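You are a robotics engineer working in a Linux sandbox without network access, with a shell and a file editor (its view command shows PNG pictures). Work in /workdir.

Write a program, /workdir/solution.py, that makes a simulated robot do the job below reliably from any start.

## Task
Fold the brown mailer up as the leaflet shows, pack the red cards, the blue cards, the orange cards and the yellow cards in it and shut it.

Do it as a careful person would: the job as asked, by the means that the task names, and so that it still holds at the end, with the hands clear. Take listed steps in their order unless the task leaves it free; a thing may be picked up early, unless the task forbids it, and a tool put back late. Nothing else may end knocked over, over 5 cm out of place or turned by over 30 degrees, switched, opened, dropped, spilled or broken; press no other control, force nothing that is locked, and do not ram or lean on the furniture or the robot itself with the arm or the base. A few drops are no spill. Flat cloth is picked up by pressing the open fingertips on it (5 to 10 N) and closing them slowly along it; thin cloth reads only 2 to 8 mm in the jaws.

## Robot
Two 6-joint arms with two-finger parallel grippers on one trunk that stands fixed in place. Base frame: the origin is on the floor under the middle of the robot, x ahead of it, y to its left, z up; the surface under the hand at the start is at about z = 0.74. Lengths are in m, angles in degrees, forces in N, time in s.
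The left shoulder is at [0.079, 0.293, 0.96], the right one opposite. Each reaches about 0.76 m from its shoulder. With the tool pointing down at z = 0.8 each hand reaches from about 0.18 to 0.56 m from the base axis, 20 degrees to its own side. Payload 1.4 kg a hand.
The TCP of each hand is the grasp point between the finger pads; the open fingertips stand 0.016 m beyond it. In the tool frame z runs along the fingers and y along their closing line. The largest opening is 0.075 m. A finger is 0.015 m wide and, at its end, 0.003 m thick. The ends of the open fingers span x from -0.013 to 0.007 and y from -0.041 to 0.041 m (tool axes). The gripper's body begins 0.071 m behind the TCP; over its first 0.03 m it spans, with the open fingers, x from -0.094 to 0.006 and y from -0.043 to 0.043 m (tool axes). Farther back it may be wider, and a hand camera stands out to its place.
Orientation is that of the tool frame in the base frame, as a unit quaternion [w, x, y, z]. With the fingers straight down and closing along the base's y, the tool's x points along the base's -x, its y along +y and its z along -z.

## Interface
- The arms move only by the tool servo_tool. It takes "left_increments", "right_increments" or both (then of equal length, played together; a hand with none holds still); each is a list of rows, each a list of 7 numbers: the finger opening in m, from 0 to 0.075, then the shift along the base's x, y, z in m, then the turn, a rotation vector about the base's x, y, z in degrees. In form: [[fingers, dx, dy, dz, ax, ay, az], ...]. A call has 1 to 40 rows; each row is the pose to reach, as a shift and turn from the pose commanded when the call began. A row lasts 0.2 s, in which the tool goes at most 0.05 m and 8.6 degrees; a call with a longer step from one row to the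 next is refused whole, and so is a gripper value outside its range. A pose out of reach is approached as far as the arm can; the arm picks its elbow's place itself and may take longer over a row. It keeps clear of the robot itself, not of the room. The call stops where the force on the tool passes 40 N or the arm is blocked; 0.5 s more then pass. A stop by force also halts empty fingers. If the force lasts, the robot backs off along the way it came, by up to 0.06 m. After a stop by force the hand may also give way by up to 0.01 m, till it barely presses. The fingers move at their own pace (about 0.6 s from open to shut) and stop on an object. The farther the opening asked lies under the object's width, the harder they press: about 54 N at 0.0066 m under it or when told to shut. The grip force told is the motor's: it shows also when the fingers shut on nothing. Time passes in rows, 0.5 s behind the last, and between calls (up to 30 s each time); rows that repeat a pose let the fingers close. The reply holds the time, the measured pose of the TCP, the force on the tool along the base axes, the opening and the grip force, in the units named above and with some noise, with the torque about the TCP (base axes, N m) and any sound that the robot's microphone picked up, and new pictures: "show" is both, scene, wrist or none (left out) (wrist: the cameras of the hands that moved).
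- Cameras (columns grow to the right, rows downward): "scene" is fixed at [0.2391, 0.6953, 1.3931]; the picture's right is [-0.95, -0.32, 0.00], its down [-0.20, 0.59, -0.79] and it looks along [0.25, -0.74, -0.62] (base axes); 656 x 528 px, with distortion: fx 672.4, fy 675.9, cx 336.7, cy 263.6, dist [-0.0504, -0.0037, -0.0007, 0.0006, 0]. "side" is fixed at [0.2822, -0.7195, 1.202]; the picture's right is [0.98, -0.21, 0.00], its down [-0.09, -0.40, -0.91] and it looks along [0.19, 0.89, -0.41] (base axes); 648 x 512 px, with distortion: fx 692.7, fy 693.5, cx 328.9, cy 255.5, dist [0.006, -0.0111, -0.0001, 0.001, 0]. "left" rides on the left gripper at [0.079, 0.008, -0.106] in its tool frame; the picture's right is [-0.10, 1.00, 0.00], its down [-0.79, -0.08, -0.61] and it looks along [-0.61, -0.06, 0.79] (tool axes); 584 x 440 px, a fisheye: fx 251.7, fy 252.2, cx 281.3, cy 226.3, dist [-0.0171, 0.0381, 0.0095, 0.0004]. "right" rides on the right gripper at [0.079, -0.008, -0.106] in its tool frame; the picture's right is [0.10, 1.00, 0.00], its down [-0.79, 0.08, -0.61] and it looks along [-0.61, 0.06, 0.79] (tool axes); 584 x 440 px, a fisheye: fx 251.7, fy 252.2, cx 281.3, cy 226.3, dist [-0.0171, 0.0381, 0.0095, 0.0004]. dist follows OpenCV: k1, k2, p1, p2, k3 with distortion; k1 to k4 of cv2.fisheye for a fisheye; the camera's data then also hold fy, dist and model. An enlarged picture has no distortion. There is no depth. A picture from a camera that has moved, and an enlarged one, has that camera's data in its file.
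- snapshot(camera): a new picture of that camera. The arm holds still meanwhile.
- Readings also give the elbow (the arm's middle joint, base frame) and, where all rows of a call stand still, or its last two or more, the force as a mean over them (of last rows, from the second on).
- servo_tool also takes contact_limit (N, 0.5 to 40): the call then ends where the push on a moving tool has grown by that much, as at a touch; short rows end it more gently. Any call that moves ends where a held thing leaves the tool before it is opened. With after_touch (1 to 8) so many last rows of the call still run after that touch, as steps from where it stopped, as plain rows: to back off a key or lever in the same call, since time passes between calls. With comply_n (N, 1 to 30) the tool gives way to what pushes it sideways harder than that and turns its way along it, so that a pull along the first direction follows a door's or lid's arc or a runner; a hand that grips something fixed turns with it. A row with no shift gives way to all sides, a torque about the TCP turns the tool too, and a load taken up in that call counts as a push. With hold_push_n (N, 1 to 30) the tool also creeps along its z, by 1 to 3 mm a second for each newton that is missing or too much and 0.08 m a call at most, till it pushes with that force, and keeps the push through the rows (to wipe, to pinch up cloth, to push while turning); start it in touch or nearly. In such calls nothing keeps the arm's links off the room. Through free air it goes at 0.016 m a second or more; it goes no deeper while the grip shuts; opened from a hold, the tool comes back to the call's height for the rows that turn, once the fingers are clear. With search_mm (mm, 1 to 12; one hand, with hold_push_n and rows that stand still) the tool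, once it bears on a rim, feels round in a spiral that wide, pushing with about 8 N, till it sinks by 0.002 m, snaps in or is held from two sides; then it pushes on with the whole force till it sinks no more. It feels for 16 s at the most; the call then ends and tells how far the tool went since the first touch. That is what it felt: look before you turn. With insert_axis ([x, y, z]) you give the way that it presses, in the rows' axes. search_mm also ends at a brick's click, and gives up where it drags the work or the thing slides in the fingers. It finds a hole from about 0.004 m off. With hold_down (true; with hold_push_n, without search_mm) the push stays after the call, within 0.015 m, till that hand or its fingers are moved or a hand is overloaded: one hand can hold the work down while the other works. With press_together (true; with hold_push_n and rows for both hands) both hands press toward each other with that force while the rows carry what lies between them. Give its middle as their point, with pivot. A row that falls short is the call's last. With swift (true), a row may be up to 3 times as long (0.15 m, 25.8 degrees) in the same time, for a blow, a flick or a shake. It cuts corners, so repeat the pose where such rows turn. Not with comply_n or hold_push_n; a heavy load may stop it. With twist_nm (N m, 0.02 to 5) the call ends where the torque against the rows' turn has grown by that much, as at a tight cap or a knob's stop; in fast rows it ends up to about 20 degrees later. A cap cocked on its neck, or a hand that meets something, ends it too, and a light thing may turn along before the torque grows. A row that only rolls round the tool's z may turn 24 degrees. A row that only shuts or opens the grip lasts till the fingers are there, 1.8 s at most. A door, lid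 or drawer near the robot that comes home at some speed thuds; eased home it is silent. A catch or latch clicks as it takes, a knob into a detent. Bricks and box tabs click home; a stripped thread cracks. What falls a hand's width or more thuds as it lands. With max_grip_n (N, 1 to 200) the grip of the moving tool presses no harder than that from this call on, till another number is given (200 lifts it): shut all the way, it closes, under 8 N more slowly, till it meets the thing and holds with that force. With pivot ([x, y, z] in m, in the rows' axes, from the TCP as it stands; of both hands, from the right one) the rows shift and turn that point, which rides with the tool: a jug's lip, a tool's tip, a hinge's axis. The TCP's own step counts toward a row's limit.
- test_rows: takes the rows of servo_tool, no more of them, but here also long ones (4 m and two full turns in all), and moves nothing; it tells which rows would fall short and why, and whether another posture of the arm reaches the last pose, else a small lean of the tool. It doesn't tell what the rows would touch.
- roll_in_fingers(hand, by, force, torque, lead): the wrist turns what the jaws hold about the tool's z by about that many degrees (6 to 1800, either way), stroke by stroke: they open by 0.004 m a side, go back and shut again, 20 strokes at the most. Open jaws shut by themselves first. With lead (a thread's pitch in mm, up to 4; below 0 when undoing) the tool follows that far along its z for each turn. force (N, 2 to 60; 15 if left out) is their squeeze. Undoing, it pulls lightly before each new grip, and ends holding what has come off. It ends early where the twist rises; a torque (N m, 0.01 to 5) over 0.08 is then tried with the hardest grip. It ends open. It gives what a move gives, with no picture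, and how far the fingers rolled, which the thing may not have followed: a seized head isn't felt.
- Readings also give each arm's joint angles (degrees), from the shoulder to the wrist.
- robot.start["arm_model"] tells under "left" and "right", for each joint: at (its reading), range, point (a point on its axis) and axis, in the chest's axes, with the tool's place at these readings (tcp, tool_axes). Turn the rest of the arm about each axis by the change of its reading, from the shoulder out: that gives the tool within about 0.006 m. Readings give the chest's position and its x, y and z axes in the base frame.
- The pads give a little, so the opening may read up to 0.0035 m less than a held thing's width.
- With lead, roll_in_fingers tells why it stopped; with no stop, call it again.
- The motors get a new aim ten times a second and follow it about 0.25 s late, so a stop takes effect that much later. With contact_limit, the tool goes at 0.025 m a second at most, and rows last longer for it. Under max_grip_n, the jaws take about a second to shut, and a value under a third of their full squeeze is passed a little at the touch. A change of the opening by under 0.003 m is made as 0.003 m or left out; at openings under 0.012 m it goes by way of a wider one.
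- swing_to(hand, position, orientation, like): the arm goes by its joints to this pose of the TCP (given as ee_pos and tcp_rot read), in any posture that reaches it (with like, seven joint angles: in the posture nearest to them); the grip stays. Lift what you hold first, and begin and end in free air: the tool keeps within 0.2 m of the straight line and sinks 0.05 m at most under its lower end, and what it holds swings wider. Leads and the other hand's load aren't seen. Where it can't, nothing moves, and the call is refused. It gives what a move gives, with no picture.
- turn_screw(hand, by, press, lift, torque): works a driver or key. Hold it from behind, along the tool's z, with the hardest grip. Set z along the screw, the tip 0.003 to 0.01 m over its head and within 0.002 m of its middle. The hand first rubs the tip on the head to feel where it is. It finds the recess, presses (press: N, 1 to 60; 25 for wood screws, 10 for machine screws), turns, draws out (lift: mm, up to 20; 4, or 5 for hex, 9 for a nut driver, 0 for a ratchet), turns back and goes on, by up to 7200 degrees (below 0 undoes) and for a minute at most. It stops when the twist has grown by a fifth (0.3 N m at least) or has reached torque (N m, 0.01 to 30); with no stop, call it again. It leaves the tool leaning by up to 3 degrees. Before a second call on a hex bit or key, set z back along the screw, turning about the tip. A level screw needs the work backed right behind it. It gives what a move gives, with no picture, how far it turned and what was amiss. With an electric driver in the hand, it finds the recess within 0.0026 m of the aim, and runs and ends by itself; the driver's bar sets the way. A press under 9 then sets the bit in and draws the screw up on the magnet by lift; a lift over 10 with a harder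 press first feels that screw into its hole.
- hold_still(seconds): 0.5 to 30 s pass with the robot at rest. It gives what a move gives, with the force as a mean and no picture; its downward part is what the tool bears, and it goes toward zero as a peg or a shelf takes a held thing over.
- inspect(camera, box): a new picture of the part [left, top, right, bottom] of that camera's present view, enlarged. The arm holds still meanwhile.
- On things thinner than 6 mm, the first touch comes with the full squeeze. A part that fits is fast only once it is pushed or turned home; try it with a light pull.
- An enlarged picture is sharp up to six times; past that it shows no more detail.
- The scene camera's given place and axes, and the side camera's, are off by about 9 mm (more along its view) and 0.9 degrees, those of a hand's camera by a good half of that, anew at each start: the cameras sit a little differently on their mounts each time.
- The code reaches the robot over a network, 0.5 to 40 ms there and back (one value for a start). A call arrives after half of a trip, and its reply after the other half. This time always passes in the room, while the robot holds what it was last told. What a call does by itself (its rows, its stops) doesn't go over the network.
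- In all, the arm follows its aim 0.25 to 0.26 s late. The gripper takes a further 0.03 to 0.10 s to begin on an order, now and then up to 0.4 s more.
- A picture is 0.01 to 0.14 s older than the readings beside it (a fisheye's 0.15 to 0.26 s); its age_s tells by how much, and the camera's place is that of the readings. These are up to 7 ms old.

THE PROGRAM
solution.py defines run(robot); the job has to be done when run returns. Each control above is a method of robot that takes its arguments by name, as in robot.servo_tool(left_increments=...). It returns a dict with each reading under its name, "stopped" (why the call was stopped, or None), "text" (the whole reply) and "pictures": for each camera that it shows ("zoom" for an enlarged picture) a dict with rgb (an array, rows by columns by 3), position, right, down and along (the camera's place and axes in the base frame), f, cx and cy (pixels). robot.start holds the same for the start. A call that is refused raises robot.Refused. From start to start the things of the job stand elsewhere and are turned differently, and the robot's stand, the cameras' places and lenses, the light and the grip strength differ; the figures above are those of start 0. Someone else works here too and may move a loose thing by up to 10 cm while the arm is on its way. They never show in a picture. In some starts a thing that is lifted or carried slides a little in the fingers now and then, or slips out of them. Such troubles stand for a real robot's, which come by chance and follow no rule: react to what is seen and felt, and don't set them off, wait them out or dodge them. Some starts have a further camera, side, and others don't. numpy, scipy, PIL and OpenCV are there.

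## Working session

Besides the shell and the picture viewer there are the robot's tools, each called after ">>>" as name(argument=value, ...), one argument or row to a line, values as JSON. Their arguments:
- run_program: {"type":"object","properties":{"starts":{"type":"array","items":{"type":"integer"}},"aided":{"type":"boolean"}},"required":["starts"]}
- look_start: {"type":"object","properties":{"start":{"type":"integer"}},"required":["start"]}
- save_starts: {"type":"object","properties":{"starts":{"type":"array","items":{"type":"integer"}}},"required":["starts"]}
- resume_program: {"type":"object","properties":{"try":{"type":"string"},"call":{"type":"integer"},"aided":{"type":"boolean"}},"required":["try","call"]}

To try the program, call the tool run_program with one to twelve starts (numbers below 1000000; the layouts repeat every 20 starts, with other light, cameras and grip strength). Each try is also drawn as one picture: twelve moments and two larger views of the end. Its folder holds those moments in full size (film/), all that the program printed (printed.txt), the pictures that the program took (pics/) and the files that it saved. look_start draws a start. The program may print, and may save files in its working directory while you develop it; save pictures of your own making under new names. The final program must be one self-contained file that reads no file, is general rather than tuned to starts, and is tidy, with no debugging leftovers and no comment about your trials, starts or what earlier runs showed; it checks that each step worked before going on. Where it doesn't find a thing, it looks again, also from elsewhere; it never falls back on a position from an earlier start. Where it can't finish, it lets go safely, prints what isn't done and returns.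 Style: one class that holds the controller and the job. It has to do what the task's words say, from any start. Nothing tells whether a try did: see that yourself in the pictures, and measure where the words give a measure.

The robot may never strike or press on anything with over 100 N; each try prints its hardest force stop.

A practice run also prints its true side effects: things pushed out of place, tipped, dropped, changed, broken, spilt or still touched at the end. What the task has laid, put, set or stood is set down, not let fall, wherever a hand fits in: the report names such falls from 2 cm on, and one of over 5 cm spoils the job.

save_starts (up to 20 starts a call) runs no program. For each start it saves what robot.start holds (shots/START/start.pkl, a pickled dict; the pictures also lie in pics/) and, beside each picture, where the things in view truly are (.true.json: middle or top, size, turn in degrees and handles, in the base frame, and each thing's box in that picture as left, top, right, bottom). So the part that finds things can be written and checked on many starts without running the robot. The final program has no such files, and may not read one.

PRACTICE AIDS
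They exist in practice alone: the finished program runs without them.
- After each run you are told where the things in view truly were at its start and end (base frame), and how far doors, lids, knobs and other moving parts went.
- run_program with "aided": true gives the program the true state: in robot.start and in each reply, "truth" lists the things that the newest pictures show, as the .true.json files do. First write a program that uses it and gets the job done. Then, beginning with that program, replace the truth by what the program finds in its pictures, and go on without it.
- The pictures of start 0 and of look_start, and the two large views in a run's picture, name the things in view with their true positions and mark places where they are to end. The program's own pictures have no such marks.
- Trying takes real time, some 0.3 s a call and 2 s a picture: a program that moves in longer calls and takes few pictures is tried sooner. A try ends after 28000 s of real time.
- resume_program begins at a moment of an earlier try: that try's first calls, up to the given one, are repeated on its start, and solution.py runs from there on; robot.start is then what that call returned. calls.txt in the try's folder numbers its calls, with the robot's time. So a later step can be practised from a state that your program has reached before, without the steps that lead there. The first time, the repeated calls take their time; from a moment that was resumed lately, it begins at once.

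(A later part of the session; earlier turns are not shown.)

>>> run_program(
  starts=[100,101,102,103,104,105,106,107,108,109,110,111],
)

```text
start 100: the program ran to its end; ended at 1494 s after 732 calls; force stops 0; side effects: none; picture: runs/101_start100/film.png
truly, at the start (base frame, m): brown mailer middle [0.287, -0.014, 0.741], turned -67.0 degrees; red cards middle [0.474, 0.251, 0.749], turned -137.0 degrees; brown mailer inside top [0.291, -0.013, 0.743], turned -67.0 degrees; blue cards middle [0.505, -0.171, 0.749], turned 118.0 degrees; orange cards middle [0.603, 0.17, 0.749], turned -82.0 degrees; yellow cards middle [0.604, -0.085, 0.749], turned 10.0 degrees; brown mailer right outer wall middle [0.336, -0.127, 0.741], turned to 0.0 degrees (shut 90.0, open 0.0); brown mailer right wall top middle [0.348, -0.157, 0.741], turned to 0.0 degrees (shut 90.0, open 0.0); brown mailer right front ear middle [0.25, -0.159, 0.741], turned to -0.0 degrees (shut 90.0, open 0.0); brown mailer right inner wall middle [0.361, -0.186, 0.741], turned to 0.0 degrees (shut 90.0, open 0.0); brown mailer right back ear middle [0.418, -0.087, 0.741], turned to 0.0 degrees (shut 90.0, open 0.0); brown mailer front wall middle [0.202, -0.051, 0.741], turned to 0.0 degrees (shut 90.0, open 0.0); pink ticket roll middle [0.306, -0.308, 0.755], turned -40.0 degrees; pink ticket roll middle [0.234, -0.31, 0.755], turned -90.0 degrees; brown mailer back wall middle [0.373, 0.022, 0.741], turned to -0.0 degrees (shut 90.0, open 0.0); pink ticket roll middle [0.372, -0.338, 0.755], turned 10.0 degrees
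truly, at the end (base frame, m): brown mailer middle [0.397, 0.039, 0.741], turned -112.0 degrees; red cards middle [0.44, 0.059, 0.752], turned 157.0 degrees; brown mailer inside top [0.401, 0.038, 0.743], turned -112.0 degrees; blue cards middle [0.415, -0.004, 0.752], turned 157.0 degrees; orange cards middle [0.384, 0.082, 0.752], turned 158.0 degrees; yellow cards middle [0.359, 0.018, 0.752], turned -22.0 degrees; brown mailer right wall top middle [0.364, -0.045, 0.799], turned to 93.5 degrees (shut 90.0, open 0.0); brown mailer left wall top middle [0.43, 0.123, 0.799], turned to 91.3 degrees (shut 90.0, open 0.0); brown mailer right back ear middle [0.397, -0.058, 0.769], turned to 89.6 degrees (shut 90.0, open 0.0); brown mailer right outer wall middle [0.363, -0.048, 0.771], turned to 89.5 degrees (shut 90.0, open 0.0); brown mailer right lid wing middle [0.368, -0.035, 0.776], turned to 95.0 degrees (shut 90.0, open 0.0); brown mailer right inner wall middle [0.366, -0.041, 0.771], turned to 85.8 degrees (shut 90.0, open 0.0); brown mailer left outer wall middle [0.432, 0.126, 0.771], turned to 89.5 degrees (shut 90.0, open 0.0); brown mailer left lid wing middle [0.427, 0.115, 0.776], turned to 89.9 degrees (shut 90.0, open 0.0); brown mailer left inner wall middle [0.429, 0.119, 0.771], turned to 88.0 degrees (shut 90.0, open 0.0); brown mailer right front ear middle [0.331, -0.032, 0.77], turned to 89.6 degrees (shut 90.0, open 0.0)
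truly, parts that move: brown mailer right outer wall turns from 90 (shut) to 0 (open) degrees: 0 at the start, -0.1 to 89.9 on the way, 89.5 at the end; brown mailer right wall top turns from 90 (shut) to 0 (open) degrees: 0 at the start, -0.4 to 97.6 on the way, 93.5 at the end; brown mailer right front ear turns from 90 (shut) to 0 (open) degrees: -0 at the start, -16.7 to 157.9 on the way, 89.6 at the end; brown mailer right inner wall turns from 90 (shut) to 0 (open) degrees: 0 at the start, 0 to 109.8 on the way, 85.8 at the end; brown mailer right back ear turns from 90 (shut) to 0 (open) degrees: 0 at the start, -7.2 to 152.5 on the way, 89.6 at the end; brown mailer front wall turns from 90 (shut) to 0 (open) degrees: 0 at the start, 0 to 142.1 on the way, 89.4 at the end; brown mailer back wall turns from 90 (shut) to 0 (open) degrees: -0 at the start, -0 to 138.2 on the way, 90.8 at the end; brown mailer left inner wall turns from 90 (shut) to 0 (open) degrees: 0 at the start, -0.1 to 109.3 on the way, 88 at the end
The mailer is folded up, packed and shut.

start 101: the program ran to its end; ended at 1355 s after 722 calls; force stops 0; side effects: none; picture: runs/101_start101/film.png
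truly, at the start (base frame, m): brown mailer middle [0.238, -0.001, 0.741], turned -107.0 degrees; red cards middle [0.454, 0.152, 0.749], turned 26.0 degrees; brown mailer inside top [0.242, -0.002, 0.743], turned -107.0 degrees; blue cards middle [0.455, -0.247, 0.749], turned -8.0 degrees; orange cards middle [0.562, 0.211, 0.749], turned 115.0 degrees; yellow cards middle [0.541, -0.224, 0.749], turned 65.0 degrees; pink ticket roll middle [0.26, -0.432, 0.755], turned -15.0 degrees; pink ticket roll middle [0.322, -0.388, 0.755], turned 10.0 degrees; pink ticket roll middle [0.188, -0.433, 0.755], turned -65.0 degrees; pink ticket roll middle [0.256, -0.358, 0.755], turned -40.0 degrees; peg stand middle [0.447, -0.39, 0.767], turned -90.0 degrees; pink ticket roll middle [0.184, -0.36, 0.755], turned -90.0 degrees; brown mailer left inner wall middle [0.291, 0.178, 0.741], turned to 0.0 degrees (shut 90.0, open 0.0); brown mailer left wall top middle [0.282, 0.148, 0.741], turned to 0.0 degrees (shut 90.0, open 0.0); brown mailer left front ear middle [0.184, 0.139, 0.741], turned to -0.0 degrees (shut 90.0, open 0.0); brown mailer right inner wall middle [0.184, -0.18, 0.741], turned to 0.0 degrees (shut 90.0, open 0.0)
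truly, at the end (base frame, m): brown mailer middle [0.416, -0.009, 0.742], turned -87.0 degrees; red cards middle [0.744, 0.199, 0.749], turned 87.0 degrees; brown mailer inside top [0.42, -0.009, 0.743], turned -87.0 degrees; blue cards middle [0.558, -0.304, 0.758], turned -62.0 degrees; orange cards middle [0.562, 0.211, 0.749], turned 115.0 degrees; yellow cards middle [0.541, -0.224, 0.749], turned 65.0 degrees; brown mailer left wall top middle [0.411, 0.081, 0.799], turned to 95.0 degrees (shut 90.0, open 0.0); brown mailer right wall top middle [0.42, -0.099, 0.799], turned to 93.6 degrees (shut 90.0, open 0.0); brown mailer left outer wall middle [0.411, 0.085, 0.771], turned to 89.6 degrees (shut 90.0, open 0.0); brown mailer right outer wall middle [0.42, -0.102, 0.771], turned to 89.5 degrees (shut 90.0, open 0.0); brown mailer left inner wall middle [0.412, 0.078, 0.77], turned to 85.1 degrees (shut 90.0, open 0.0); brown mailer right inner wall middle [0.42, -0.095, 0.771], turned to 85.7 degrees (shut 90.0, open 0.0); brown mailer left back ear middle [0.447, 0.083, 0.77], turned to 89.6 degrees (shut 90.0, open 0.0); brown mailer right back ear middle [0.456, -0.097, 0.77], turned to 89.6 degrees (shut 90.0, open 0.0); brown mailer left lid wing middle [0.532, 0.079, 0.838], turned to 89.9 degrees (shut 90.0, open 0.0); brown mailer right lid wing middle [0.54, -0.085, 0.838], turned to 91.7 degrees (shut 90.0, open 0.0)
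truly, parts that move: brown mailer left inner wall turns from 90 (shut) to 0 (open) degrees: 0 at the start, 0 to 100.8 on the way, 85.1 at the end; brown mailer left wall top turns from 90 (shut) to 0 (open) degrees: 0 at the start, 0 to 98 on the way, 95 at the end; brown mailer left front ear turns from 90 (shut) to 0 (open) degrees: -0 at the start, -12.8 to 149.6 on the way, 89.6 at the end; brown mailer right inner wall turns from 90 (shut) to 0 (open) degrees: 0 at the start, 0 to 109.8 on the way, 85.7 at the end; brown mailer right back ear turns from 90 (shut) to 0 (open) degrees: 0 at the start, -5.2 to 148.8 on the way, 89.6 at the end; brown mailer right lid wing turns from 90 (shut) to 0 (open) degrees: 0 at the start, 0 to 153.7 on the way, 91.7 at the end; brown mailer left outer wall turns from 90 (shut) to 0 (open) degrees: 0 at the start, -0.1 to 89.7 on the way, 89.6 at the end; brown mailer left back ear turns from 90 (shut) to 0 (open) degrees: 0 at the start, -5.2 to 147.4 on the way, 89.6 at the end
Stopped: the red cards are not in the mailer. Not done: packing the cards, shutting the mailer.

start 102: the program ran to its end; ended at 1388 s after 682 calls; force stops 0; side effects: none; picture: runs/101_start102/film.png
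truly, at the start (base frame, m): brown mailer middle [0.369, -0.036, 0.741], turned -103.0 degrees; red cards middle [0.499, 0.14, 0.749], turned 0.0 degrees; brown mailer inside top [0.373, -0.036, 0.743], turned -103.0 degrees; blue cards middle [0.459, -0.262, 0.749], turned 19.0 degrees; orange cards middle [0.571, 0.119, 0.749], turned -159.0 degrees; yellow cards middle [0.593, -0.269, 0.749], turned 106.0 degrees; pink ticket roll middle [0.288, -0.483, 0.755], turned -65.0 degrees; pink ticket roll middle [0.284, -0.41, 0.755], turned -90.0 degrees; pink ticket roll middle [0.36, -0.482, 0.755], turned -15.0 degrees; pink ticket roll middle [0.356, -0.408, 0.755], turned -40.0 degrees; pink ticket roll middle [0.422, -0.438, 0.755], turned 10.0 degrees; brown mailer right inner wall middle [0.329, -0.218, 0.741], turned to 0.0 degrees (shut 90.0, open 0.0); peg stand middle [0.547, -0.44, 0.767], turned -90.0 degrees; brown mailer right wall top middle [0.335, -0.187, 0.741], turned to 0.0 degrees (shut 90.0, open 0.0); brown mailer left inner wall middle [0.41, 0.147, 0.741], turned to 0.0 degrees (shut 90.0, open 0.0); brown mailer right outer wall middle [0.343, -0.155, 0.741], turned to 0.0 degrees (shut 90.0, open 0.0)
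truly, at the end (base frame, m): brown mailer middle [0.402, -0.054, 0.741], turned -111.0 degrees; red cards middle [0.445, -0.033, 0.752], turned -21.0 degrees; brown mailer inside top [0.406, -0.055, 0.743], turned -111.0 degrees; orange cards middle [0.391, -0.011, 0.752], turned 160.0 degrees; yellow cards middle [0.368, -0.081, 0.752], turned 160.0 degrees; brown mailer right wall top middle [0.369, -0.138, 0.799], turned to 93.5 degrees (shut 90.0, open 0.0); brown mailer left wall top middle [0.435, 0.031, 0.799], turned to 91.3 degrees (shut 90.0, open 0.0); brown mailer right back ear middle [0.402, -0.15, 0.769], turned to 89.6 degrees (shut 90.0, open 0.0); brown mailer left front ear middle [0.402, 0.043, 0.77], turned to 89.6 degrees (shut 90.0, open 0.0); brown mailer right outer wall middle [0.368, -0.141, 0.771], turned to 89.5 degrees (shut 90.0, open 0.0); brown mailer right lid wing middle [0.373, -0.128, 0.776], turned to 95.8 degrees (shut 90.0, open 0.0); brown mailer right inner wall middle [0.371, -0.134, 0.771], turned to 85.8 degrees (shut 90.0, open 0.0); brown mailer left outer wall middle [0.436, 0.034, 0.771], turned to 89.5 degrees (shut 90.0, open 0.0); brown mailer left lid wing middle [0.432, 0.023, 0.776], turned to 89.8 degrees (shut 90.0, open 0.0); brown mailer left inner wall middle [0.433, 0.027, 0.771], turned to 88.0 degrees (shut 90.0, open 0.0); brown mailer left back ear middle [0.467, 0.018, 0.769], turned to 89.6 degrees (shut 90.0, open 0.0)
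truly, parts that move: brown mailer right inner wall turns from 90 (shut) to 0 (open) degrees: 0 at the start, 0 to 110.5 on the way, 85.8 at the end; brown mailer right wall top turns from 90 (shut) to 0 (open) degrees: 0 at the start, 0 to 97.7 on the way, 93.5 at the end; brown mailer left inner wall turns from 90 (shut) to 0 (open) degrees: 0 at the start, -0.1 to 108.6 on the way, 88 at the end; brown mailer right outer wall turns from 90 (shut) to 0 (open) degrees: 0 at the start, -0.1 to 90 on the way, 89.5 at the end; brown mailer left front ear turns from 90 (shut) to 0 (open) degrees: -0 at the start, -8.9 to 148.1 on the way, 89.6 at the end; brown mailer left wall top turns from 90 (shut) to 0 (open) degrees: 0 at the start, 0 to 98.2 on the way, 91.3 at the end; brown mailer left outer wall turns from 90 (shut) to 0 (open) degrees: 0 at the start, -0.1 to 90.4 on the way, 89.5 at the end; brown mailer left back ear turns from 90 (shut) to 0 (open) degrees: 0 at the start, -5.1 to 148.3 on the way, 89.6 at the end
The mailer is folded up, packed and shut.

start 103: the program ran to its end; ended at 1455 s after 720 calls; force stops 3, the hardest at 40 N; side effects: none; picture: runs/101_start103/film.png
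truly, at the start (base frame, m): brown mailer middle [0.303, -0.045, 0.741], turned -98.0 degrees; red cards middle [0.448, 0.149, 0.749], turned -9.0 degrees; brown mailer inside top [0.307, -0.046, 0.743], turned -98.0 degrees; blue cards middle [0.426, -0.285, 0.749], turned -38.0 degrees; orange cards middle [0.575, 0.106, 0.749], turned -124.0 degrees; yellow cards middle [0.56, -0.302, 0.749], turned 21.0 degrees; brown mailer right back ear middle [0.378, -0.175, 0.741], turned to 0.0 degrees (shut 90.0, open 0.0); brown mailer right wall top middle [0.282, -0.199, 0.741], turned to 0.0 degrees (shut 90.0, open 0.0); brown mailer right inner wall middle [0.278, -0.23, 0.741], turned to 0.0 degrees (shut 90.0, open 0.0); brown mailer right outer wall middle [0.286, -0.167, 0.741], turned to 0.0 degrees (shut 90.0, open 0.0); brown mailer right lid wing middle [0.473, -0.173, 0.741], turned to 0.0 degrees (shut 90.0, open 0.0); brown mailer back wall middle [0.395, -0.058, 0.741], turned to -0.0 degrees (shut 90.0, open 0.0); brown mailer right front ear middle [0.196, -0.15, 0.741], turned to -0.0 degrees (shut 90.0, open 0.0); pink ticket roll middle [0.306, -0.408, 0.755], turned -40.0 degrees; brown mailer lid middle [0.486, -0.071, 0.741], turned to -0.0 degrees (shut 90.0, open 0.0); pink ticket roll middle [0.372, -0.438, 0.755], turned 10.0 degrees
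truly, at the end (base frame, m): brown mailer middle [0.412, -0.059, 0.741], turned -112.0 degrees; red cards middle [0.454, -0.038, 0.752], turned -23.0 degrees; brown mailer inside top [0.415, -0.06, 0.743], turned -112.0 degrees; blue cards middle [0.43, -0.105, 0.752], turned -22.0 degrees; orange cards middle [0.401, -0.016, 0.752], turned 158.0 degrees; yellow cards middle [0.373, -0.079, 0.752], turned 159.0 degrees; brown mailer right wall top middle [0.378, -0.142, 0.799], turned to 93.2 degrees (shut 90.0, open 0.0); brown mailer left wall top middle [0.445, 0.025, 0.799], turned to 92.6 degrees (shut 90.0, open 0.0); brown mailer left front ear middle [0.412, 0.038, 0.77], turned to 89.6 degrees (shut 90.0, open 0.0); brown mailer right back ear middle [0.41, -0.155, 0.769], turned to 89.6 degrees (shut 90.0, open 0.0); brown mailer right outer wall middle [0.377, -0.145, 0.771], turned to 89.5 degrees (shut 90.0, open 0.0); brown mailer right lid wing middle [0.381, -0.133, 0.776], turned to 93.6 degrees (shut 90.0, open 0.0); brown mailer right inner wall middle [0.379, -0.139, 0.771], turned to 86.1 degrees (shut 90.0, open 0.0); brown mailer left outer wall middle [0.447, 0.028, 0.771], turned to 89.5 degrees (shut 90.0, open 0.0); brown mailer left lid wing middle [0.442, 0.017, 0.776], turned to 89.6 degrees (shut 90.0, open 0.0); brown mailer left inner wall middle [0.444, 0.021, 0.771], turned to 86.7 degrees (shut 90.0, open 0.0)
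truly, parts that move: brown mailer right back ear turns from 90 (shut) to 0 (open) degrees: 0 at the start, -4 to 151.4 on the way, 89.6 at the end; brown mailer right wall top turns from 90 (shut) to 0 (open) degrees: 0 at the start, 0 to 97.7 on the way, 93.2 at the end; brown mailer right inner wall turns from 90 (shut) to 0 (open) degrees: 0 at the start, -0.1 to 109.9 on the way, 86.1 at the end; brown mailer right outer wall turns from 90 (shut) to 0 (open) degrees: 0 at the start, -0.1 to 89.9 on the way, 89.5 at the end; brown mailer right lid wing turns from 90 (shut) to 0 (open) degrees: 0 at the start, 0 to 158.3 on the way, 93.6 at the end; brown mailer back wall turns from 90 (shut) to 0 (open) degrees: -0 at the start, -0.1 to 136.6 on the way, 90.6 at the end; brown mailer right front ear turns from 90 (shut) to 0 (open) degrees: -0 at the start, -12.3 to 157.9 on the way, 89.6 at the end; brown mailer lid turns from 90 (shut) to 0 (open) degrees: -0 at the start, -123.9 to 91.5 on the way, 91.5 at the end
The mailer is folded up, packed and shut.

start 104: the program ran to its end; ended at 1429 s after 703 calls; force stops 0; side effects: none; picture: runs/101_start104/film.png
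truly, at the start (base frame, m): brown mailer middle [0.323, -0.071, 0.741], turned -75.0 degrees; red cards middle [0.392, 0.205, 0.749], turned 151.0 degrees; brown mailer inside top [0.326, -0.07, 0.743], turned -75.0 degrees; blue cards middle [0.552, -0.226, 0.749], turned -160.0 degrees; orange cards middle [0.581, 0.177, 0.749], turned 144.0 degrees; yellow cards middle [0.477, -0.23, 0.749], turned 0.0 degrees; pink ticket roll middle [0.26, -0.432, 0.755], turned -15.0 degrees; pink ticket roll middle [0.188, -0.433, 0.755], turned -65.0 degrees; pink ticket roll middle [0.322, -0.388, 0.755], turned 10.0 degrees; pink ticket roll middle [0.256, -0.358, 0.755], turned -40.0 degrees; pink ticket roll middle [0.184, -0.36, 0.755], turned -90.0 degrees; peg stand middle [0.447, -0.39, 0.767], turned -90.0 degrees; brown mailer right inner wall middle [0.371, -0.251, 0.741], turned to 0.0 degrees (shut 90.0, open 0.0); brown mailer right front ear middle [0.265, -0.209, 0.741], turned to -0.0 degrees (shut 90.0, open 0.0); brown mailer right wall top middle [0.363, -0.22, 0.741], turned to 0.0 degrees (shut 90.0, open 0.0); brown mailer right outer wall middle [0.354, -0.189, 0.741], turned to 0.0 degrees (shut 90.0, open 0.0)
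truly, at the end (base frame, m): brown mailer middle [0.406, -0.001, 0.741], turned -114.0 degrees; red cards middle [0.449, 0.014, 0.752], turned 154.0 degrees; brown mailer inside top [0.41, -0.003, 0.743], turned -114.0 degrees; blue cards middle [0.423, -0.05, 0.752], turned 157.0 degrees; yellow cards middle [0.369, -0.023, 0.752], turned -24.0 degrees; brown mailer right wall top middle [0.37, -0.084, 0.799], turned to 93.5 degrees (shut 90.0, open 0.0); brown mailer left wall top middle [0.442, 0.081, 0.799], turned to 91.7 degrees (shut 90.0, open 0.0); brown mailer left front ear middle [0.41, 0.096, 0.77], turned to 89.6 degrees (shut 90.0, open 0.0); brown mailer right back ear middle [0.402, -0.098, 0.769], turned to 89.6 degrees (shut 90.0, open 0.0); brown mailer right outer wall middle [0.368, -0.087, 0.771], turned to 89.5 degrees (shut 90.0, open 0.0); brown mailer right lid wing middle [0.374, -0.074, 0.776], turned to 95.7 degrees (shut 90.0, open 0.0); brown mailer right inner wall middle [0.371, -0.08, 0.771], turned to 85.8 degrees (shut 90.0, open 0.0); brown mailer left outer wall middle [0.444, 0.085, 0.771], turned to 89.5 degrees (shut 90.0, open 0.0); brown mailer left lid wing middle [0.439, 0.074, 0.776], turned to 90.0 degrees (shut 90.0, open 0.0); brown mailer left inner wall middle [0.441, 0.078, 0.771], turned to 87.6 degrees (shut 90.0, open 0.0); brown mailer right front ear middle [0.337, -0.069, 0.77], turned to 89.6 degrees (shut 90.0, open 0.0)
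truly, parts that move: brown mailer right inner wall turns from 90 (shut) to 0 (open) degrees: 0 at the start, -0.1 to 110 on the way, 85.8 at the end; brown mailer right front ear turns from 90 (shut) to 0 (open) degrees: -0 at the start, -19.1 to 152.2 on the way, 89.6 at the end; brown mailer right wall top turns from 90 (shut) to 0 (open) degrees: 0 at the start, 0 to 97.3 on the way, 93.5 at the end; brown mailer right outer wall turns from 90 (shut) to 0 (open) degrees: 0 at the start, -0.1 to 90 on the way, 89.5 at the end; brown mailer left inner wall turns from 90 (shut) to 0 (open) degrees: 0 at the start, 0 to 99.7 on the way, 87.6 at the end; brown mailer left back ear turns from 90 (shut) to 0 (open) degrees: 0 at the start, -4.6 to 151.2 on the way, 89.6 at the end; brown mailer left wall top turns from 90 (shut) to 0 (open) degrees: 0 at the start, -0.5 to 97.9 on the way, 91.7 at the end; brown mailer left outer wall turns from 90 (shut) to 0 (open) degrees: 0 at the start, -0.1 to 90.4 on the way, 89.5 at the end
The mailer is folded up, packed and shut.

start 105: the program ran to its end; ended at 1405 s after 698 calls; force stops 0; side effects: none; picture: runs/101_start105/film.png
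truly, at the start (base frame, m): brown mailer middle [0.296, 0.005, 0.741], turned -88.0 degrees; red cards middle [0.421, 0.218, 0.749], turned 1.0 degrees; brown mailer inside top [0.3, 0.005, 0.743], turned -88.0 degrees; blue cards middle [0.458, -0.213, 0.749], turned -128.0 degrees; orange cards middle [0.586, 0.201, 0.749], turned 42.0 degrees; yellow cards middle [0.581, -0.212, 0.749], turned 127.0 degrees; pink ticket roll middle [0.238, -0.433, 0.755], turned -65.0 degrees; pink ticket roll middle [0.31, -0.432, 0.755], turned -15.0 degrees; pink ticket roll middle [0.234, -0.36, 0.755], turned -90.0 degrees; pink ticket roll middle [0.306, -0.358, 0.755], turned -40.0 degrees; pink ticket roll middle [0.372, -0.388, 0.755], turned 10.0 degrees; peg stand middle [0.497, -0.39, 0.767], turned -90.0 degrees; brown mailer right inner wall middle [0.301, -0.181, 0.741], turned to 0.0 degrees (shut 90.0, open 0.0); brown mailer left inner wall middle [0.291, 0.192, 0.741], turned to 0.0 degrees (shut 90.0, open 0.0); brown mailer right wall top middle [0.3, -0.15, 0.741], turned to 0.0 degrees (shut 90.0, open 0.0); brown mailer right outer wall middle [0.299, -0.117, 0.741], turned to 0.0 degrees (shut 90.0, open 0.0)
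truly, at the end (base frame, m): brown mailer middle [0.404, -0.005, 0.741], turned -111.0 degrees; red cards middle [0.447, 0.016, 0.752], turned -21.0 degrees; brown mailer inside top [0.408, -0.006, 0.743], turned -111.0 degrees; blue cards middle [0.424, -0.049, 0.752], turned -19.0 degrees; yellow cards middle [0.37, -0.028, 0.752], turned 161.0 degrees; brown mailer right wall top middle [0.372, -0.089, 0.799], turned to 93.4 degrees (shut 90.0, open 0.0); brown mailer left wall top middle [0.436, 0.079, 0.799], turned to 92.7 degrees (shut 90.0, open 0.0); brown mailer right back ear middle [0.404, -0.102, 0.769], turned to 89.6 degrees (shut 90.0, open 0.0); brown mailer left front ear middle [0.403, 0.092, 0.77], turned to 89.6 degrees (shut 90.0, open 0.0); brown mailer right outer wall middle [0.37, -0.092, 0.771], turned to 89.5 degrees (shut 90.0, open 0.0); brown mailer right lid wing middle [0.375, -0.08, 0.776], turned to 93.6 degrees (shut 90.0, open 0.0); brown mailer right inner wall middle [0.373, -0.086, 0.771], turned to 85.9 degrees (shut 90.0, open 0.0); brown mailer left outer wall middle [0.438, 0.082, 0.771], turned to 89.5 degrees (shut 90.0, open 0.0); brown mailer left lid wing middle [0.433, 0.072, 0.776], turned to 89.7 degrees (shut 90.0, open 0.0); brown mailer left inner wall middle [0.435, 0.076, 0.771], turned to 86.6 degrees (shut 90.0, open 0.0); brown mailer right front ear middle [0.338, -0.076, 0.77], turned to 89.6 degrees (shut 90.0, open 0.0)
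truly, parts that move: brown mailer right inner wall turns from 90 (shut) to 0 (open) degrees: 0 at the start, -0.1 to 111.8 on the way, 85.9 at the end; brown mailer left inner wall turns from 90 (shut) to 0 (open) degrees: 0 at the start, 0 to 99.5 on the way, 86.6 at the end; brown mailer right wall top turns from 90 (shut) to 0 (open) degrees: 0 at the start, 0 to 98 on the way, 93.4 at the end; brown mailer right outer wall turns from 90 (shut) to 0 (open) degrees: 0 at the start, -0.1 to 90 on the way, 89.5 at the end; brown mailer left wall top turns from 90 (shut) to 0 (open) degrees: 0 at the start, 0 to 98.2 on the way, 92.7 at the end; brown mailer left back ear turns from 90 (shut) to 0 (open) degrees: 0 at the start, -6.8 to 152.4 on the way, 89.6 at the end; brown mailer left outer wall turns from 90 (shut) to 0 (open) degrees: 0 at the start, -0.3 to 90.4 on the way, 89.5 at the end; brown mailer left lid wing turns from 90 (shut) to 0 (open) degrees: 0 at the start, 0 to 160.3 on the way, 89.7 at the end
The mailer is folded up, packed and shut.

start 106: the program ran to its end; ended at 1412 s after 703 calls; force stops 0; side effects: none; picture: runs/101_start106/film.png
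truly, at the start (base frame, m): brown mailer middle [0.275, 0.029, 0.741], turned -93.0 degrees; red cards middle [0.435, 0.255, 0.749], turned -2.0 degrees; brown mailer inside top [0.279, 0.029, 0.743], turned -93.0 degrees; blue cards middle [0.39, -0.21, 0.749], turned 102.0 degrees; orange cards middle [0.548, 0.232, 0.749], turned -80.0 degrees; yellow cards middle [0.532, -0.204, 0.749], turned 90.0 degrees; brown mailer right back ear middle [0.36, -0.094, 0.741], turned to 0.0 degrees (shut 90.0, open 0.0); brown mailer right outer wall middle [0.268, -0.093, 0.741], turned to 0.0 degrees (shut 90.0, open 0.0); brown mailer right wall top middle [0.266, -0.125, 0.741], turned to 0.0 degrees (shut 90.0, open 0.0); brown mailer right inner wall middle [0.265, -0.157, 0.741], turned to 0.0 degrees (shut 90.0, open 0.0); brown mailer back wall middle [0.368, 0.024, 0.741], turned to -0.0 degrees (shut 90.0, open 0.0); brown mailer right lid wing middle [0.455, -0.084, 0.741], turned to 0.0 degrees (shut 90.0, open 0.0); brown mailer right front ear middle [0.177, -0.084, 0.741], turned to -0.0 degrees (shut 90.0, open 0.0); brown mailer lid middle [0.459, 0.019, 0.741], turned to -0.0 degrees (shut 90.0, open 0.0); brown mailer front wall middle [0.182, 0.034, 0.741], turned to 0.0 degrees (shut 90.0, open 0.0); pink ticket roll middle [0.256, -0.308, 0.755], turned -40.0 degrees
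truly, at the end (base frame, m): brown mailer middle [0.399, 0.047, 0.741], turned -111.0 degrees; red cards middle [0.442, 0.069, 0.752], turned -22.0 degrees; brown mailer inside top [0.403, 0.046, 0.743], turned -111.0 degrees; blue cards middle [0.418, 0.004, 0.752], turned 159.0 degrees; orange cards middle [0.387, 0.091, 0.752], turned 159.0 degrees; yellow cards middle [0.362, 0.024, 0.752], turned 159.0 degrees; brown mailer right wall top middle [0.367, -0.037, 0.799], turned to 93.5 degrees (shut 90.0, open 0.0); brown mailer left wall top middle [0.431, 0.132, 0.799], turned to 91.0 degrees (shut 90.0, open 0.0); brown mailer right back ear middle [0.399, -0.049, 0.769], turned to 89.6 degrees (shut 90.0, open 0.0); brown mailer left front ear middle [0.398, 0.144, 0.77], turned to 89.6 degrees (shut 90.0, open 0.0); brown mailer right outer wall middle [0.365, -0.04, 0.771], turned to 89.5 degrees (shut 90.0, open 0.0); brown mailer right lid wing middle [0.37, -0.028, 0.776], turned to 92.5 degrees (shut 90.0, open 0.0); brown mailer right inner wall middle [0.368, -0.033, 0.771], turned to 85.8 degrees (shut 90.0, open 0.0); brown mailer left outer wall middle [0.432, 0.135, 0.771], turned to 89.5 degrees (shut 90.0, open 0.0); brown mailer left lid wing middle [0.428, 0.124, 0.776], turned to 89.7 degrees (shut 90.0, open 0.0); brown mailer right front ear middle [0.333, -0.024, 0.77], turned to 89.6 degrees (shut 90.0, open 0.0)
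truly, parts that move: brown mailer right back ear turns from 90 (shut) to 0 (open) degrees: 0 at the start, -8 to 158 on the way, 89.6 at the end; brown mailer right outer wall turns from 90 (shut) to 0 (open) degrees: 0 at the start, -0.1 to 90 on the way, 89.5 at the end; brown mailer right wall top turns from 90 (shut) to 0 (open) degrees: 0 at the start, 0 to 97.7 on the way, 93.5 at the end; brown mailer right inner wall turns from 90 (shut) to 0 (open) degrees: 0 at the start, 0 to 110.1 on the way, 85.8 at the end; brown mailer back wall turns from 90 (shut) to 0 (open) degrees: -0 at the start, -0 to 138.6 on the way, 90.7 at the end; brown mailer right lid wing turns from 90 (shut) to 0 (open) degrees: 0 at the start, 0 to 156.3 on the way, 92.5 at the end; brown mailer right front ear turns from 90 (shut) to 0 (open) degrees: -0 at the start, -18.8 to 155.3 on the way, 89.6 at the end; brown mailer lid turns from 90 (shut) to 0 (open) degrees: -0 at the start, -125.6 to 91.4 on the way, 91.4 at the end
The mailer is folded up, packed and shut.

start 107: the program ran to its end; ended at 1422 s after 684 calls; force stops 1, the hardest at 40 N; side effects: none; picture: runs/101_start107/film.png
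truly, at the start (base frame, m): brown mailer middle [0.251, -0.001, 0.741], turned -96.0 degrees; red cards middle [0.397, 0.191, 0.749], turned 131.0 degrees; brown mailer inside top [0.255, -0.002, 0.743], turned -96.0 degrees; blue cards middle [0.539, -0.239, 0.749], turned 11.0 degrees; orange cards middle [0.536, 0.185, 0.749], turned -150.0 degrees; yellow cards middle [0.403, -0.215, 0.749], turned -94.0 degrees; brown mailer left outer wall middle [0.263, 0.121, 0.741], turned to 0.0 degrees (shut 90.0, open 0.0); brown mailer left back ear middle [0.354, 0.108, 0.741], turned to 0.0 degrees (shut 90.0, open 0.0); brown mailer left wall top middle [0.266, 0.153, 0.741], turned to 0.0 degrees (shut 90.0, open 0.0); brown mailer left inner wall middle [0.269, 0.184, 0.741], turned to 0.0 degrees (shut 90.0, open 0.0); brown mailer back wall middle [0.344, -0.01, 0.741], turned to -0.0 degrees (shut 90.0, open 0.0); brown mailer left front ear middle [0.171, 0.125, 0.741], turned to -0.0 degrees (shut 90.0, open 0.0); brown mailer left lid wing middle [0.446, 0.084, 0.741], turned to 0.0 degrees (shut 90.0, open 0.0); brown mailer right back ear middle [0.331, -0.128, 0.741], turned to 0.0 degrees (shut 90.0, open 0.0); brown mailer front wall middle [0.159, 0.008, 0.741], turned to 0.0 degrees (shut 90.0, open 0.0); brown mailer lid middle [0.435, -0.019, 0.741], turned to -0.0 degrees (shut 90.0, open 0.0)
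truly, at the end (base frame, m): brown mailer middle [0.395, -0.012, 0.741], turned -110.0 degrees; red cards middle [0.436, 0.014, 0.752], turned -19.0 degrees; brown mailer inside top [0.399, -0.013, 0.743], turned -110.0 degrees; blue cards middle [0.413, -0.057, 0.752], turned -20.0 degrees; orange cards middle [0.382, 0.032, 0.752], turned 160.0 degrees; yellow cards middle [0.358, -0.033, 0.752], turned -21.0 degrees; brown mailer right wall top middle [0.365, -0.096, 0.799], turned to 92.3 degrees (shut 90.0, open 0.0); brown mailer left wall top middle [0.425, 0.073, 0.799], turned to 91.7 degrees (shut 90.0, open 0.0); brown mailer right back ear middle [0.398, -0.108, 0.769], turned to 89.6 degrees (shut 90.0, open 0.0); brown mailer left front ear middle [0.392, 0.085, 0.77], turned to 89.6 degrees (shut 90.0, open 0.0); brown mailer right outer wall middle [0.363, -0.1, 0.771], turned to 89.5 degrees (shut 90.0, open 0.0); brown mailer right lid wing middle [0.368, -0.087, 0.776], turned to 95.1 degrees (shut 90.0, open 0.0); brown mailer right inner wall middle [0.366, -0.093, 0.771], turned to 87.0 degrees (shut 90.0, open 0.0); brown mailer left outer wall middle [0.427, 0.076, 0.771], turned to 89.5 degrees (shut 90.0, open 0.0); brown mailer left lid wing middle [0.423, 0.066, 0.776], turned to 89.9 degrees (shut 90.0, open 0.0); brown mailer left inner wall middle [0.424, 0.07, 0.771], turned to 87.6 degrees (shut 90.0, open 0.0)
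truly, parts that move: brown mailer left outer wall turns from 90 (shut) to 0 (open) degrees: 0 at the start, -0.1 to 90.4 on the way, 89.5 at the end; brown mailer left back ear turns from 90 (shut) to 0 (open) degrees: 0 at the start, -5 to 147 on the way, 89.6 at the end; brown mailer left wall top turns from 90 (shut) to 0 (open) degrees: 0 at the start, 0 to 98 on the way, 91.7 at the end; brown mailer left inner wall turns from 90 (shut) to 0 (open) degrees: 0 at the start, 0 to 101.1 on the way, 87.6 at the end; brown mailer back wall turns from 90 (shut) to 0 (open) degrees: -0 at the start, -0.1 to 137.1 on the way, 90.9 at the end; brown mailer left front ear turns from 90 (shut) to 0 (open) degrees: -0 at the start, -10.1 to 150 on the way, 89.6 at the end; brown mailer left lid wing turns from 90 (shut) to 0 (open) degrees: 0 at the start, 0 to 157.9 on the way, 89.9 at the end; brown mailer right back ear turns from 90 (shut) to 0 (open) degrees: 0 at the start, -5 to 153 on the way, 89.6 at the end
The mailer is folded up, packed and shut.

start 108: the program ran to its end; ended at 1448 s after 724 calls; force stops 0; side effects: none; picture: runs/101_start108/film.png
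truly, at the start (base frame, m): brown mailer middle [0.303, 0.028, 0.741], turned -94.0 degrees; red cards middle [0.372, 0.279, 0.749], turned 81.0 degrees; brown mailer inside top [0.307, 0.028, 0.743], turned -94.0 degrees; blue cards middle [0.43, -0.209, 0.749], turned -3.0 degrees; orange cards middle [0.527, 0.233, 0.749], turned 88.0 degrees; yellow cards middle [0.503, -0.177, 0.749], turned -23.0 degrees; brown mailer left wall top middle [0.316, 0.182, 0.741], turned to 0.0 degrees (shut 90.0, open 0.0); brown mailer left outer wall middle [0.313, 0.15, 0.741], turned to 0.0 degrees (shut 90.0, open 0.0); brown mailer left back ear middle [0.404, 0.139, 0.741], turned to 0.0 degrees (shut 90.0, open 0.0); brown mailer left inner wall middle [0.318, 0.214, 0.741], turned to 0.0 degrees (shut 90.0, open 0.0); pink ticket roll middle [0.26, -0.382, 0.755], turned -15.0 degrees; pink ticket roll middle [0.188, -0.383, 0.755], turned -65.0 degrees; brown mailer left front ear middle [0.221, 0.153, 0.741], turned to -0.0 degrees (shut 90.0, open 0.0); pink ticket roll middle [0.322, -0.338, 0.755], turned 10.0 degrees; brown mailer left lid wing middle [0.497, 0.116, 0.741], turned to 0.0 degrees (shut 90.0, open 0.0); brown mailer back wall middle [0.396, 0.021, 0.741], turned to -0.0 degrees (shut 90.0, open 0.0)
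truly, at the end (base frame, m): brown mailer middle [0.388, 0.046, 0.741], turned -111.0 degrees; red cards middle [0.43, 0.066, 0.752], turned -22.0 degrees; brown mailer inside top [0.392, 0.044, 0.743], turned -111.0 degrees; blue cards middle [0.406, 0.002, 0.752], turned -22.0 degrees; orange cards middle [0.375, 0.089, 0.752], turned -20.0 degrees; yellow cards middle [0.351, 0.022, 0.752], turned -22.0 degrees; brown mailer right wall top middle [0.356, -0.038, 0.799], turned to 93.4 degrees (shut 90.0, open 0.0); brown mailer left wall top middle [0.421, 0.13, 0.799], turned to 92.7 degrees (shut 90.0, open 0.0); brown mailer left front ear middle [0.388, 0.143, 0.77], turned to 89.6 degrees (shut 90.0, open 0.0); brown mailer right back ear middle [0.388, -0.051, 0.769], turned to 89.6 degrees (shut 90.0, open 0.0); brown mailer right outer wall middle [0.354, -0.041, 0.771], turned to 89.5 degrees (shut 90.0, open 0.0); brown mailer right lid wing middle [0.359, -0.029, 0.776], turned to 95.3 degrees (shut 90.0, open 0.0); brown mailer right inner wall middle [0.357, -0.035, 0.771], turned to 85.9 degrees (shut 90.0, open 0.0); brown mailer left outer wall middle [0.422, 0.133, 0.771], turned to 89.5 degrees (shut 90.0, open 0.0); brown mailer left lid wing middle [0.418, 0.122, 0.776], turned to 89.9 degrees (shut 90.0, open 0.0); brown mailer left inner wall middle [0.42, 0.126, 0.771], turned to 86.6 degrees (shut 90.0, open 0.0)
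truly, parts that move: brown mailer left wall top turns from 90 (shut) to 0 (open) degrees: 0 at the start, 0 to 98.2 on the way, 92.7 at the end; brown mailer left outer wall turns from 90 (shut) to 0 (open) degrees: 0 at the start, -0.1 to 90.4 on the way, 89.5 at the end; brown mailer left back ear turns from 90 (shut) to 0 (open) degrees: 0 at the start, -6.8 to 152.4 on the way, 89.6 at the end; brown mailer left inner wall turns from 90 (shut) to 0 (open) degrees: 0 at the start, 0 to 99.5 on the way, 86.6 at the end; brown mailer left front ear turns from 90 (shut) to 0 (open) degrees: -0 at the start, -25.9 to 152.2 on the way, 89.6 at the end; brown mailer left lid wing turns from 90 (shut) to 0 (open) degrees: 0 at the start, 0 to 158.9 on the way, 89.9 at the end; brown mailer back wall turns from 90 (shut) to 0 (open) degrees: -0 at the start, -0.1 to 138 on the way, 91 at the end; brown mailer right inner wall turns from 90 (shut) to 0 (open) degrees: 0 at the start, 0 to 109.9 on the way, 85.9 at the end
The mailer is folded up, packed and shut.

start 109: the program ran to its end; ended at 1672 s after 864 calls; force stops 0; side effects: none; picture: runs/101_start109/film.png
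truly, at the start (base frame, m): brown mailer middle [0.263, -0.031, 0.741], turned -76.0 degrees; red cards middle [0.623, 0.177, 0.749], turned -34.0 degrees; brown mailer inside top [0.267, -0.03, 0.743], turned -76.0 degrees; blue cards middle [0.399, -0.23, 0.749], turned 0.0 degrees; orange cards middle [0.44, 0.196, 0.749], turned -88.0 degrees; yellow cards middle [0.471, -0.219, 0.749], turned -176.0 degrees; brown mailer right inner wall middle [0.309, -0.212, 0.741], turned to 0.0 degrees (shut 90.0, open 0.0); brown mailer right wall top middle [0.301, -0.181, 0.741], turned to 0.0 degrees (shut 90.0, open 0.0); brown mailer right outer wall middle [0.293, -0.15, 0.741], turned to 0.0 degrees (shut 90.0, open 0.0); brown mailer left back ear middle [0.324, 0.106, 0.741], turned to 0.0 degrees (shut 90.0, open 0.0); brown mailer right back ear middle [0.381, -0.124, 0.741], turned to 0.0 degrees (shut 90.0, open 0.0); brown mailer left wall top middle [0.226, 0.119, 0.741], turned to 0.0 degrees (shut 90.0, open 0.0); brown mailer left inner wall middle [0.218, 0.15, 0.741], turned to 0.0 degrees (shut 90.0, open 0.0); brown mailer left outer wall middle [0.234, 0.088, 0.741], turned to 0.0 degrees (shut 90.0, open 0.0); brown mailer right front ear middle [0.203, -0.168, 0.741], turned to -0.0 degrees (shut 90.0, open 0.0); brown mailer left lid wing middle [0.419, 0.114, 0.741], turned to 0.0 degrees (shut 90.0, open 0.0)
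truly, at the end (base frame, m): brown mailer middle [0.389, -0.005, 0.741], turned -112.0 degrees; red cards middle [0.433, 0.016, 0.752], turned 157.0 degrees; brown mailer inside top [0.393, -0.006, 0.743], turned -112.0 degrees; blue cards middle [0.407, -0.048, 0.752], turned -21.0 degrees; orange cards middle [0.378, 0.038, 0.752], turned 157.0 degrees; yellow cards middle [0.353, -0.029, 0.752], turned 158.0 degrees; brown mailer right wall top middle [0.355, -0.088, 0.799], turned to 93.5 degrees (shut 90.0, open 0.0); brown mailer left wall top middle [0.424, 0.079, 0.799], turned to 91.0 degrees (shut 90.0, open 0.0); brown mailer left front ear middle [0.391, 0.092, 0.77], turned to 89.6 degrees (shut 90.0, open 0.0); brown mailer right back ear middle [0.387, -0.101, 0.769], turned to 89.6 degrees (shut 90.0, open 0.0); brown mailer right outer wall middle [0.354, -0.091, 0.771], turned to 89.5 degrees (shut 90.0, open 0.0); brown mailer right lid wing middle [0.358, -0.079, 0.776], turned to 95.4 degrees (shut 90.0, open 0.0); brown mailer right inner wall middle [0.356, -0.085, 0.771], turned to 85.8 degrees (shut 90.0, open 0.0); brown mailer left outer wall middle [0.425, 0.082, 0.771], turned to 89.5 degrees (shut 90.0, open 0.0); brown mailer left lid wing middle [0.42, 0.071, 0.776], turned to 89.4 degrees (shut 90.0, open 0.0); brown mailer left inner wall middle [0.422, 0.075, 0.771], turned to 88.3 degrees (shut 90.0, open 0.0)
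truly, parts that move: brown mailer right inner wall turns from 90 (shut) to 0 (open) degrees: 0 at the start, 0 to 110.3 on the way, 85.8 at the end; brown mailer right wall top turns from 90 (shut) to 0 (open) degrees: 0 at the start, 0 to 97.8 on the way, 93.5 at the end; brown mailer right outer wall turns from 90 (shut) to 0 (open) degrees: 0 at the start, -0.1 to 90 on the way, 89.5 at the end; brown mailer left back ear turns from 90 (shut) to 0 (open) degrees: 0 at the start, -6 to 149.9 on the way, 89.6 at the end; brown mailer right back ear turns from 90 (shut) to 0 (open) degrees: 0 at the start, -6 to 151.3 on the way, 89.6 at the end; brown mailer left wall top turns from 90 (shut) to 0 (open) degrees: 0 at the start, 0 to 98.3 on the way, 91 at the end; brown mailer left inner wall turns from 90 (shut) to 0 (open) degrees: 0 at the start, 0 to 108.5 on the way, 88.3 at the end; brown mailer left outer wall turns from 90 (shut) to 0 (open) degrees: 0 at the start, -0.1 to 90.4 on the way, 89.5 at the end
The mailer is folded up, packed and shut.

start 110: the program ran to its end; ended at 1405 s after 687 calls; force stops 0; side effects: none; picture: runs/101_start110/film.png
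truly, at the start (base frame, m): brown mailer middle [0.265, 0.074, 0.741], turned -88.0 degrees; red cards middle [0.388, 0.308, 0.749], turned -22.0 degrees; brown mailer inside top [0.269, 0.075, 0.743], turned -88.0 degrees; blue cards middle [0.381, -0.149, 0.749], turned -12.0 degrees; orange cards middle [0.5, 0.298, 0.749], turned 39.0 degrees; yellow cards middle [0.553, -0.08, 0.749], turned -168.0 degrees; brown mailer right back ear middle [0.361, -0.041, 0.741], turned to 0.0 degrees (shut 90.0, open 0.0); brown mailer right wall top middle [0.271, -0.08, 0.741], turned to 0.0 degrees (shut 90.0, open 0.0); brown mailer right outer wall middle [0.27, -0.048, 0.741], turned to 0.0 degrees (shut 90.0, open 0.0); brown mailer right inner wall middle [0.272, -0.112, 0.741], turned to 0.0 degrees (shut 90.0, open 0.0); brown mailer right lid wing middle [0.455, -0.022, 0.741], turned to 0.0 degrees (shut 90.0, open 0.0); brown mailer right front ear middle [0.178, -0.047, 0.741], turned to -0.0 degrees (shut 90.0, open 0.0); brown mailer back wall middle [0.359, 0.078, 0.741], turned to -0.0 degrees (shut 90.0, open 0.0); pink ticket roll middle [0.256, -0.258, 0.755], turned -40.0 degrees; brown mailer left inner wall middle [0.259, 0.261, 0.741], turned to 0.0 degrees (shut 90.0, open 0.0); brown mailer left wall top middle [0.26, 0.229, 0.741], turned to 0.0 degrees (shut 90.0, open 0.0)
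truly, at the end (base frame, m): brown mailer middle [0.393, 0.075, 0.741], turned -113.0 degrees; red cards middle [0.438, 0.094, 0.752], turned 157.0 degrees; brown mailer inside top [0.397, 0.073, 0.743], turned -113.0 degrees; blue cards middle [0.408, 0.028, 0.752], turned -22.0 degrees; orange cards middle [0.383, 0.12, 0.752], turned -23.0 degrees; yellow cards middle [0.355, 0.051, 0.752], turned -23.0 degrees; brown mailer right wall top middle [0.358, -0.008, 0.799], turned to 93.4 degrees (shut 90.0, open 0.0); brown mailer left wall top middle [0.428, 0.158, 0.799], turned to 92.5 degrees (shut 90.0, open 0.0); brown mailer right back ear middle [0.391, -0.022, 0.769], turned to 89.6 degrees (shut 90.0, open 0.0); brown mailer right outer wall middle [0.357, -0.011, 0.771], turned to 89.5 degrees (shut 90.0, open 0.0); brown mailer left lid wing middle [0.425, 0.151, 0.776], turned to 89.4 degrees (shut 90.0, open 0.0); brown mailer left outer wall middle [0.43, 0.161, 0.771], turned to 89.5 degrees (shut 90.0, open 0.0); brown mailer right lid wing middle [0.362, 0.001, 0.776], turned to 94.3 degrees (shut 90.0, open 0.0); brown mailer left inner wall middle [0.427, 0.154, 0.771], turned to 86.8 degrees (shut 90.0, open 0.0); brown mailer right inner wall middle [0.36, -0.005, 0.771], turned to 85.9 degrees (shut 90.0, open 0.0); brown mailer left back ear middle [0.46, 0.144, 0.769], turned to 89.6 degrees (shut 90.0, open 0.0)
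truly, parts that move: brown mailer right back ear turns from 90 (shut) to 0 (open) degrees: 0 at the start, -7.4 to 149.6 on the way, 89.6 at the end; brown mailer right wall top turns from 90 (shut) to 0 (open) degrees: 0 at the start, -0.6 to 97.1 on the way, 93.4 at the end; brown mailer right outer wall turns from 90 (shut) to 0 (open) degrees: 0 at the start, -0.1 to 90 on the way, 89.5 at the end; brown mailer right inner wall turns from 90 (shut) to 0 (open) degrees: 0 at the start, 0 to 110.1 on the way, 85.9 at the end; brown mailer right lid wing turns from 90 (shut) to 0 (open) degrees: 0 at the start, 0 to 157.9 on the way, 94.3 at the end; brown mailer right front ear turns from 90 (shut) to 0 (open) degrees: -0 at the start, -24.1 to 155 on the way, 89.6 at the end; brown mailer back wall turns from 90 (shut) to 0 (open) degrees: -0 at the start, -0 to 138.3 on the way, 90.9 at the end; brown mailer left inner wall turns from 90 (shut) to 0 (open) degrees: 0 at the start, 0 to 99.8 on the way, 86.8 at the end
The mailer is folded up, packed and shut.

start 111: the program ran to its end; ended at 1412 s after 680 calls; force stops 0; side effects: none; picture: runs/101_start111/film.png
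truly, at the start (base frame, m): brown mailer middle [0.397, 0.07, 0.741], turned -78.0 degrees; red cards middle [0.483, 0.323, 0.749], turned 120.0 degrees; brown mailer inside top [0.401, 0.071, 0.743], turned -78.0 degrees; blue cards middle [0.544, -0.142, 0.749], turned -18.0 degrees; orange cards middle [0.629, 0.314, 0.749], turned -76.0 degrees; yellow cards middle [0.688, -0.087, 0.749], turned 73.0 degrees; pink ticket roll middle [0.338, -0.333, 0.755], turned -65.0 degrees; pink ticket roll middle [0.41, -0.332, 0.755], turned -15.0 degrees; pink ticket roll middle [0.334, -0.26, 0.755], turned -90.0 degrees; pink ticket roll middle [0.472, -0.288, 0.755], turned 10.0 degrees; pink ticket roll middle [0.406, -0.258, 0.755], turned -40.0 degrees; peg stand middle [0.597, -0.29, 0.767], turned -90.0 degrees; brown mailer left inner wall middle [0.357, 0.253, 0.741], turned to 0.0 degrees (shut 90.0, open 0.0); brown mailer left wall top middle [0.364, 0.221, 0.741], turned to 0.0 degrees (shut 90.0, open 0.0); brown mailer right inner wall middle [0.437, -0.112, 0.741], turned to 0.0 degrees (shut 90.0, open 0.0); brown mailer left outer wall middle [0.371, 0.19, 0.741], turned to 0.0 degrees (shut 90.0, open 0.0)
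truly, at the end (base frame, m): brown mailer middle [0.406, 0.074, 0.741], turned -112.0 degrees; red cards middle [0.448, 0.094, 0.752], turned -22.0 degrees; brown mailer inside top [0.41, 0.073, 0.743], turned -112.0 degrees; blue cards middle [0.426, 0.026, 0.752], turned -21.0 degrees; orange cards middle [0.394, 0.116, 0.752], turned 158.0 degrees; yellow cards middle [0.371, 0.047, 0.752], turned 159.0 degrees; brown mailer right wall top middle [0.372, -0.01, 0.799], turned to 93.4 degrees (shut 90.0, open 0.0); brown mailer left wall top middle [0.44, 0.158, 0.799], turned to 92.2 degrees (shut 90.0, open 0.0); brown mailer left front ear middle [0.407, 0.171, 0.77], turned to 89.6 degrees (shut 90.0, open 0.0); brown mailer right back ear middle [0.404, -0.023, 0.769], turned to 89.6 degrees (shut 90.0, open 0.0); brown mailer right outer wall middle [0.371, -0.013, 0.771], turned to 89.5 degrees (shut 90.0, open 0.0); brown mailer left lid wing middle [0.437, 0.15, 0.776], turned to 90.0 degrees (shut 90.0, open 0.0); brown mailer left outer wall middle [0.441, 0.161, 0.771], turned to 89.5 degrees (shut 90.0, open 0.0); brown mailer right lid wing middle [0.375, 0.0, 0.776], turned to 94.6 degrees (shut 90.0, open 0.0); brown mailer left inner wall middle [0.438, 0.154, 0.771], turned to 87.1 degrees (shut 90.0, open 0.0); brown mailer right inner wall middle [0.373, -0.006, 0.771], turned to 85.9 degrees (shut 90.0, open 0.0)
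truly, parts that move: brown mailer left inner wall turns from 90 (shut) to 0 (open) degrees: 0 at the start, 0 to 99.3 on the way, 87.1 at the end; brown mailer left wall top turns from 90 (shut) to 0 (open) degrees: 0 at the start, -0.4 to 98.3 on the way, 92.2 at the end; brown mailer right inner wall turns from 90 (shut) to 0 (open) degrees: 0 at the start, 0 to 110.4 on the way, 85.9 at the end; brown mailer left outer wall turns from 90 (shut) to 0 (open) degrees: 0 at the start, -0.1 to 90.1 on the way, 89.5 at the end; brown mailer left front ear turns from 90 (shut) to 0 (open) degrees: -0 at the start, -16.6 to 158.3 on the way, 89.6 at the end; brown mailer right front ear turns from 90 (shut) to 0 (open) degrees: -0 at the start, -16.6 to 155.4 on the way, 89.6 at the end; brown mailer left back ear turns from 90 (shut) to 0 (open) degrees: 0 at the start, -6.7 to 148.5 on the way, 89.6 at the end; brown mailer back wall turns from 90 (shut) to 0 (open) degrees: -0 at the start, -0 to 137.9 on the way, 90.7 at the end
The mailer is folded up, packed and shut.
```

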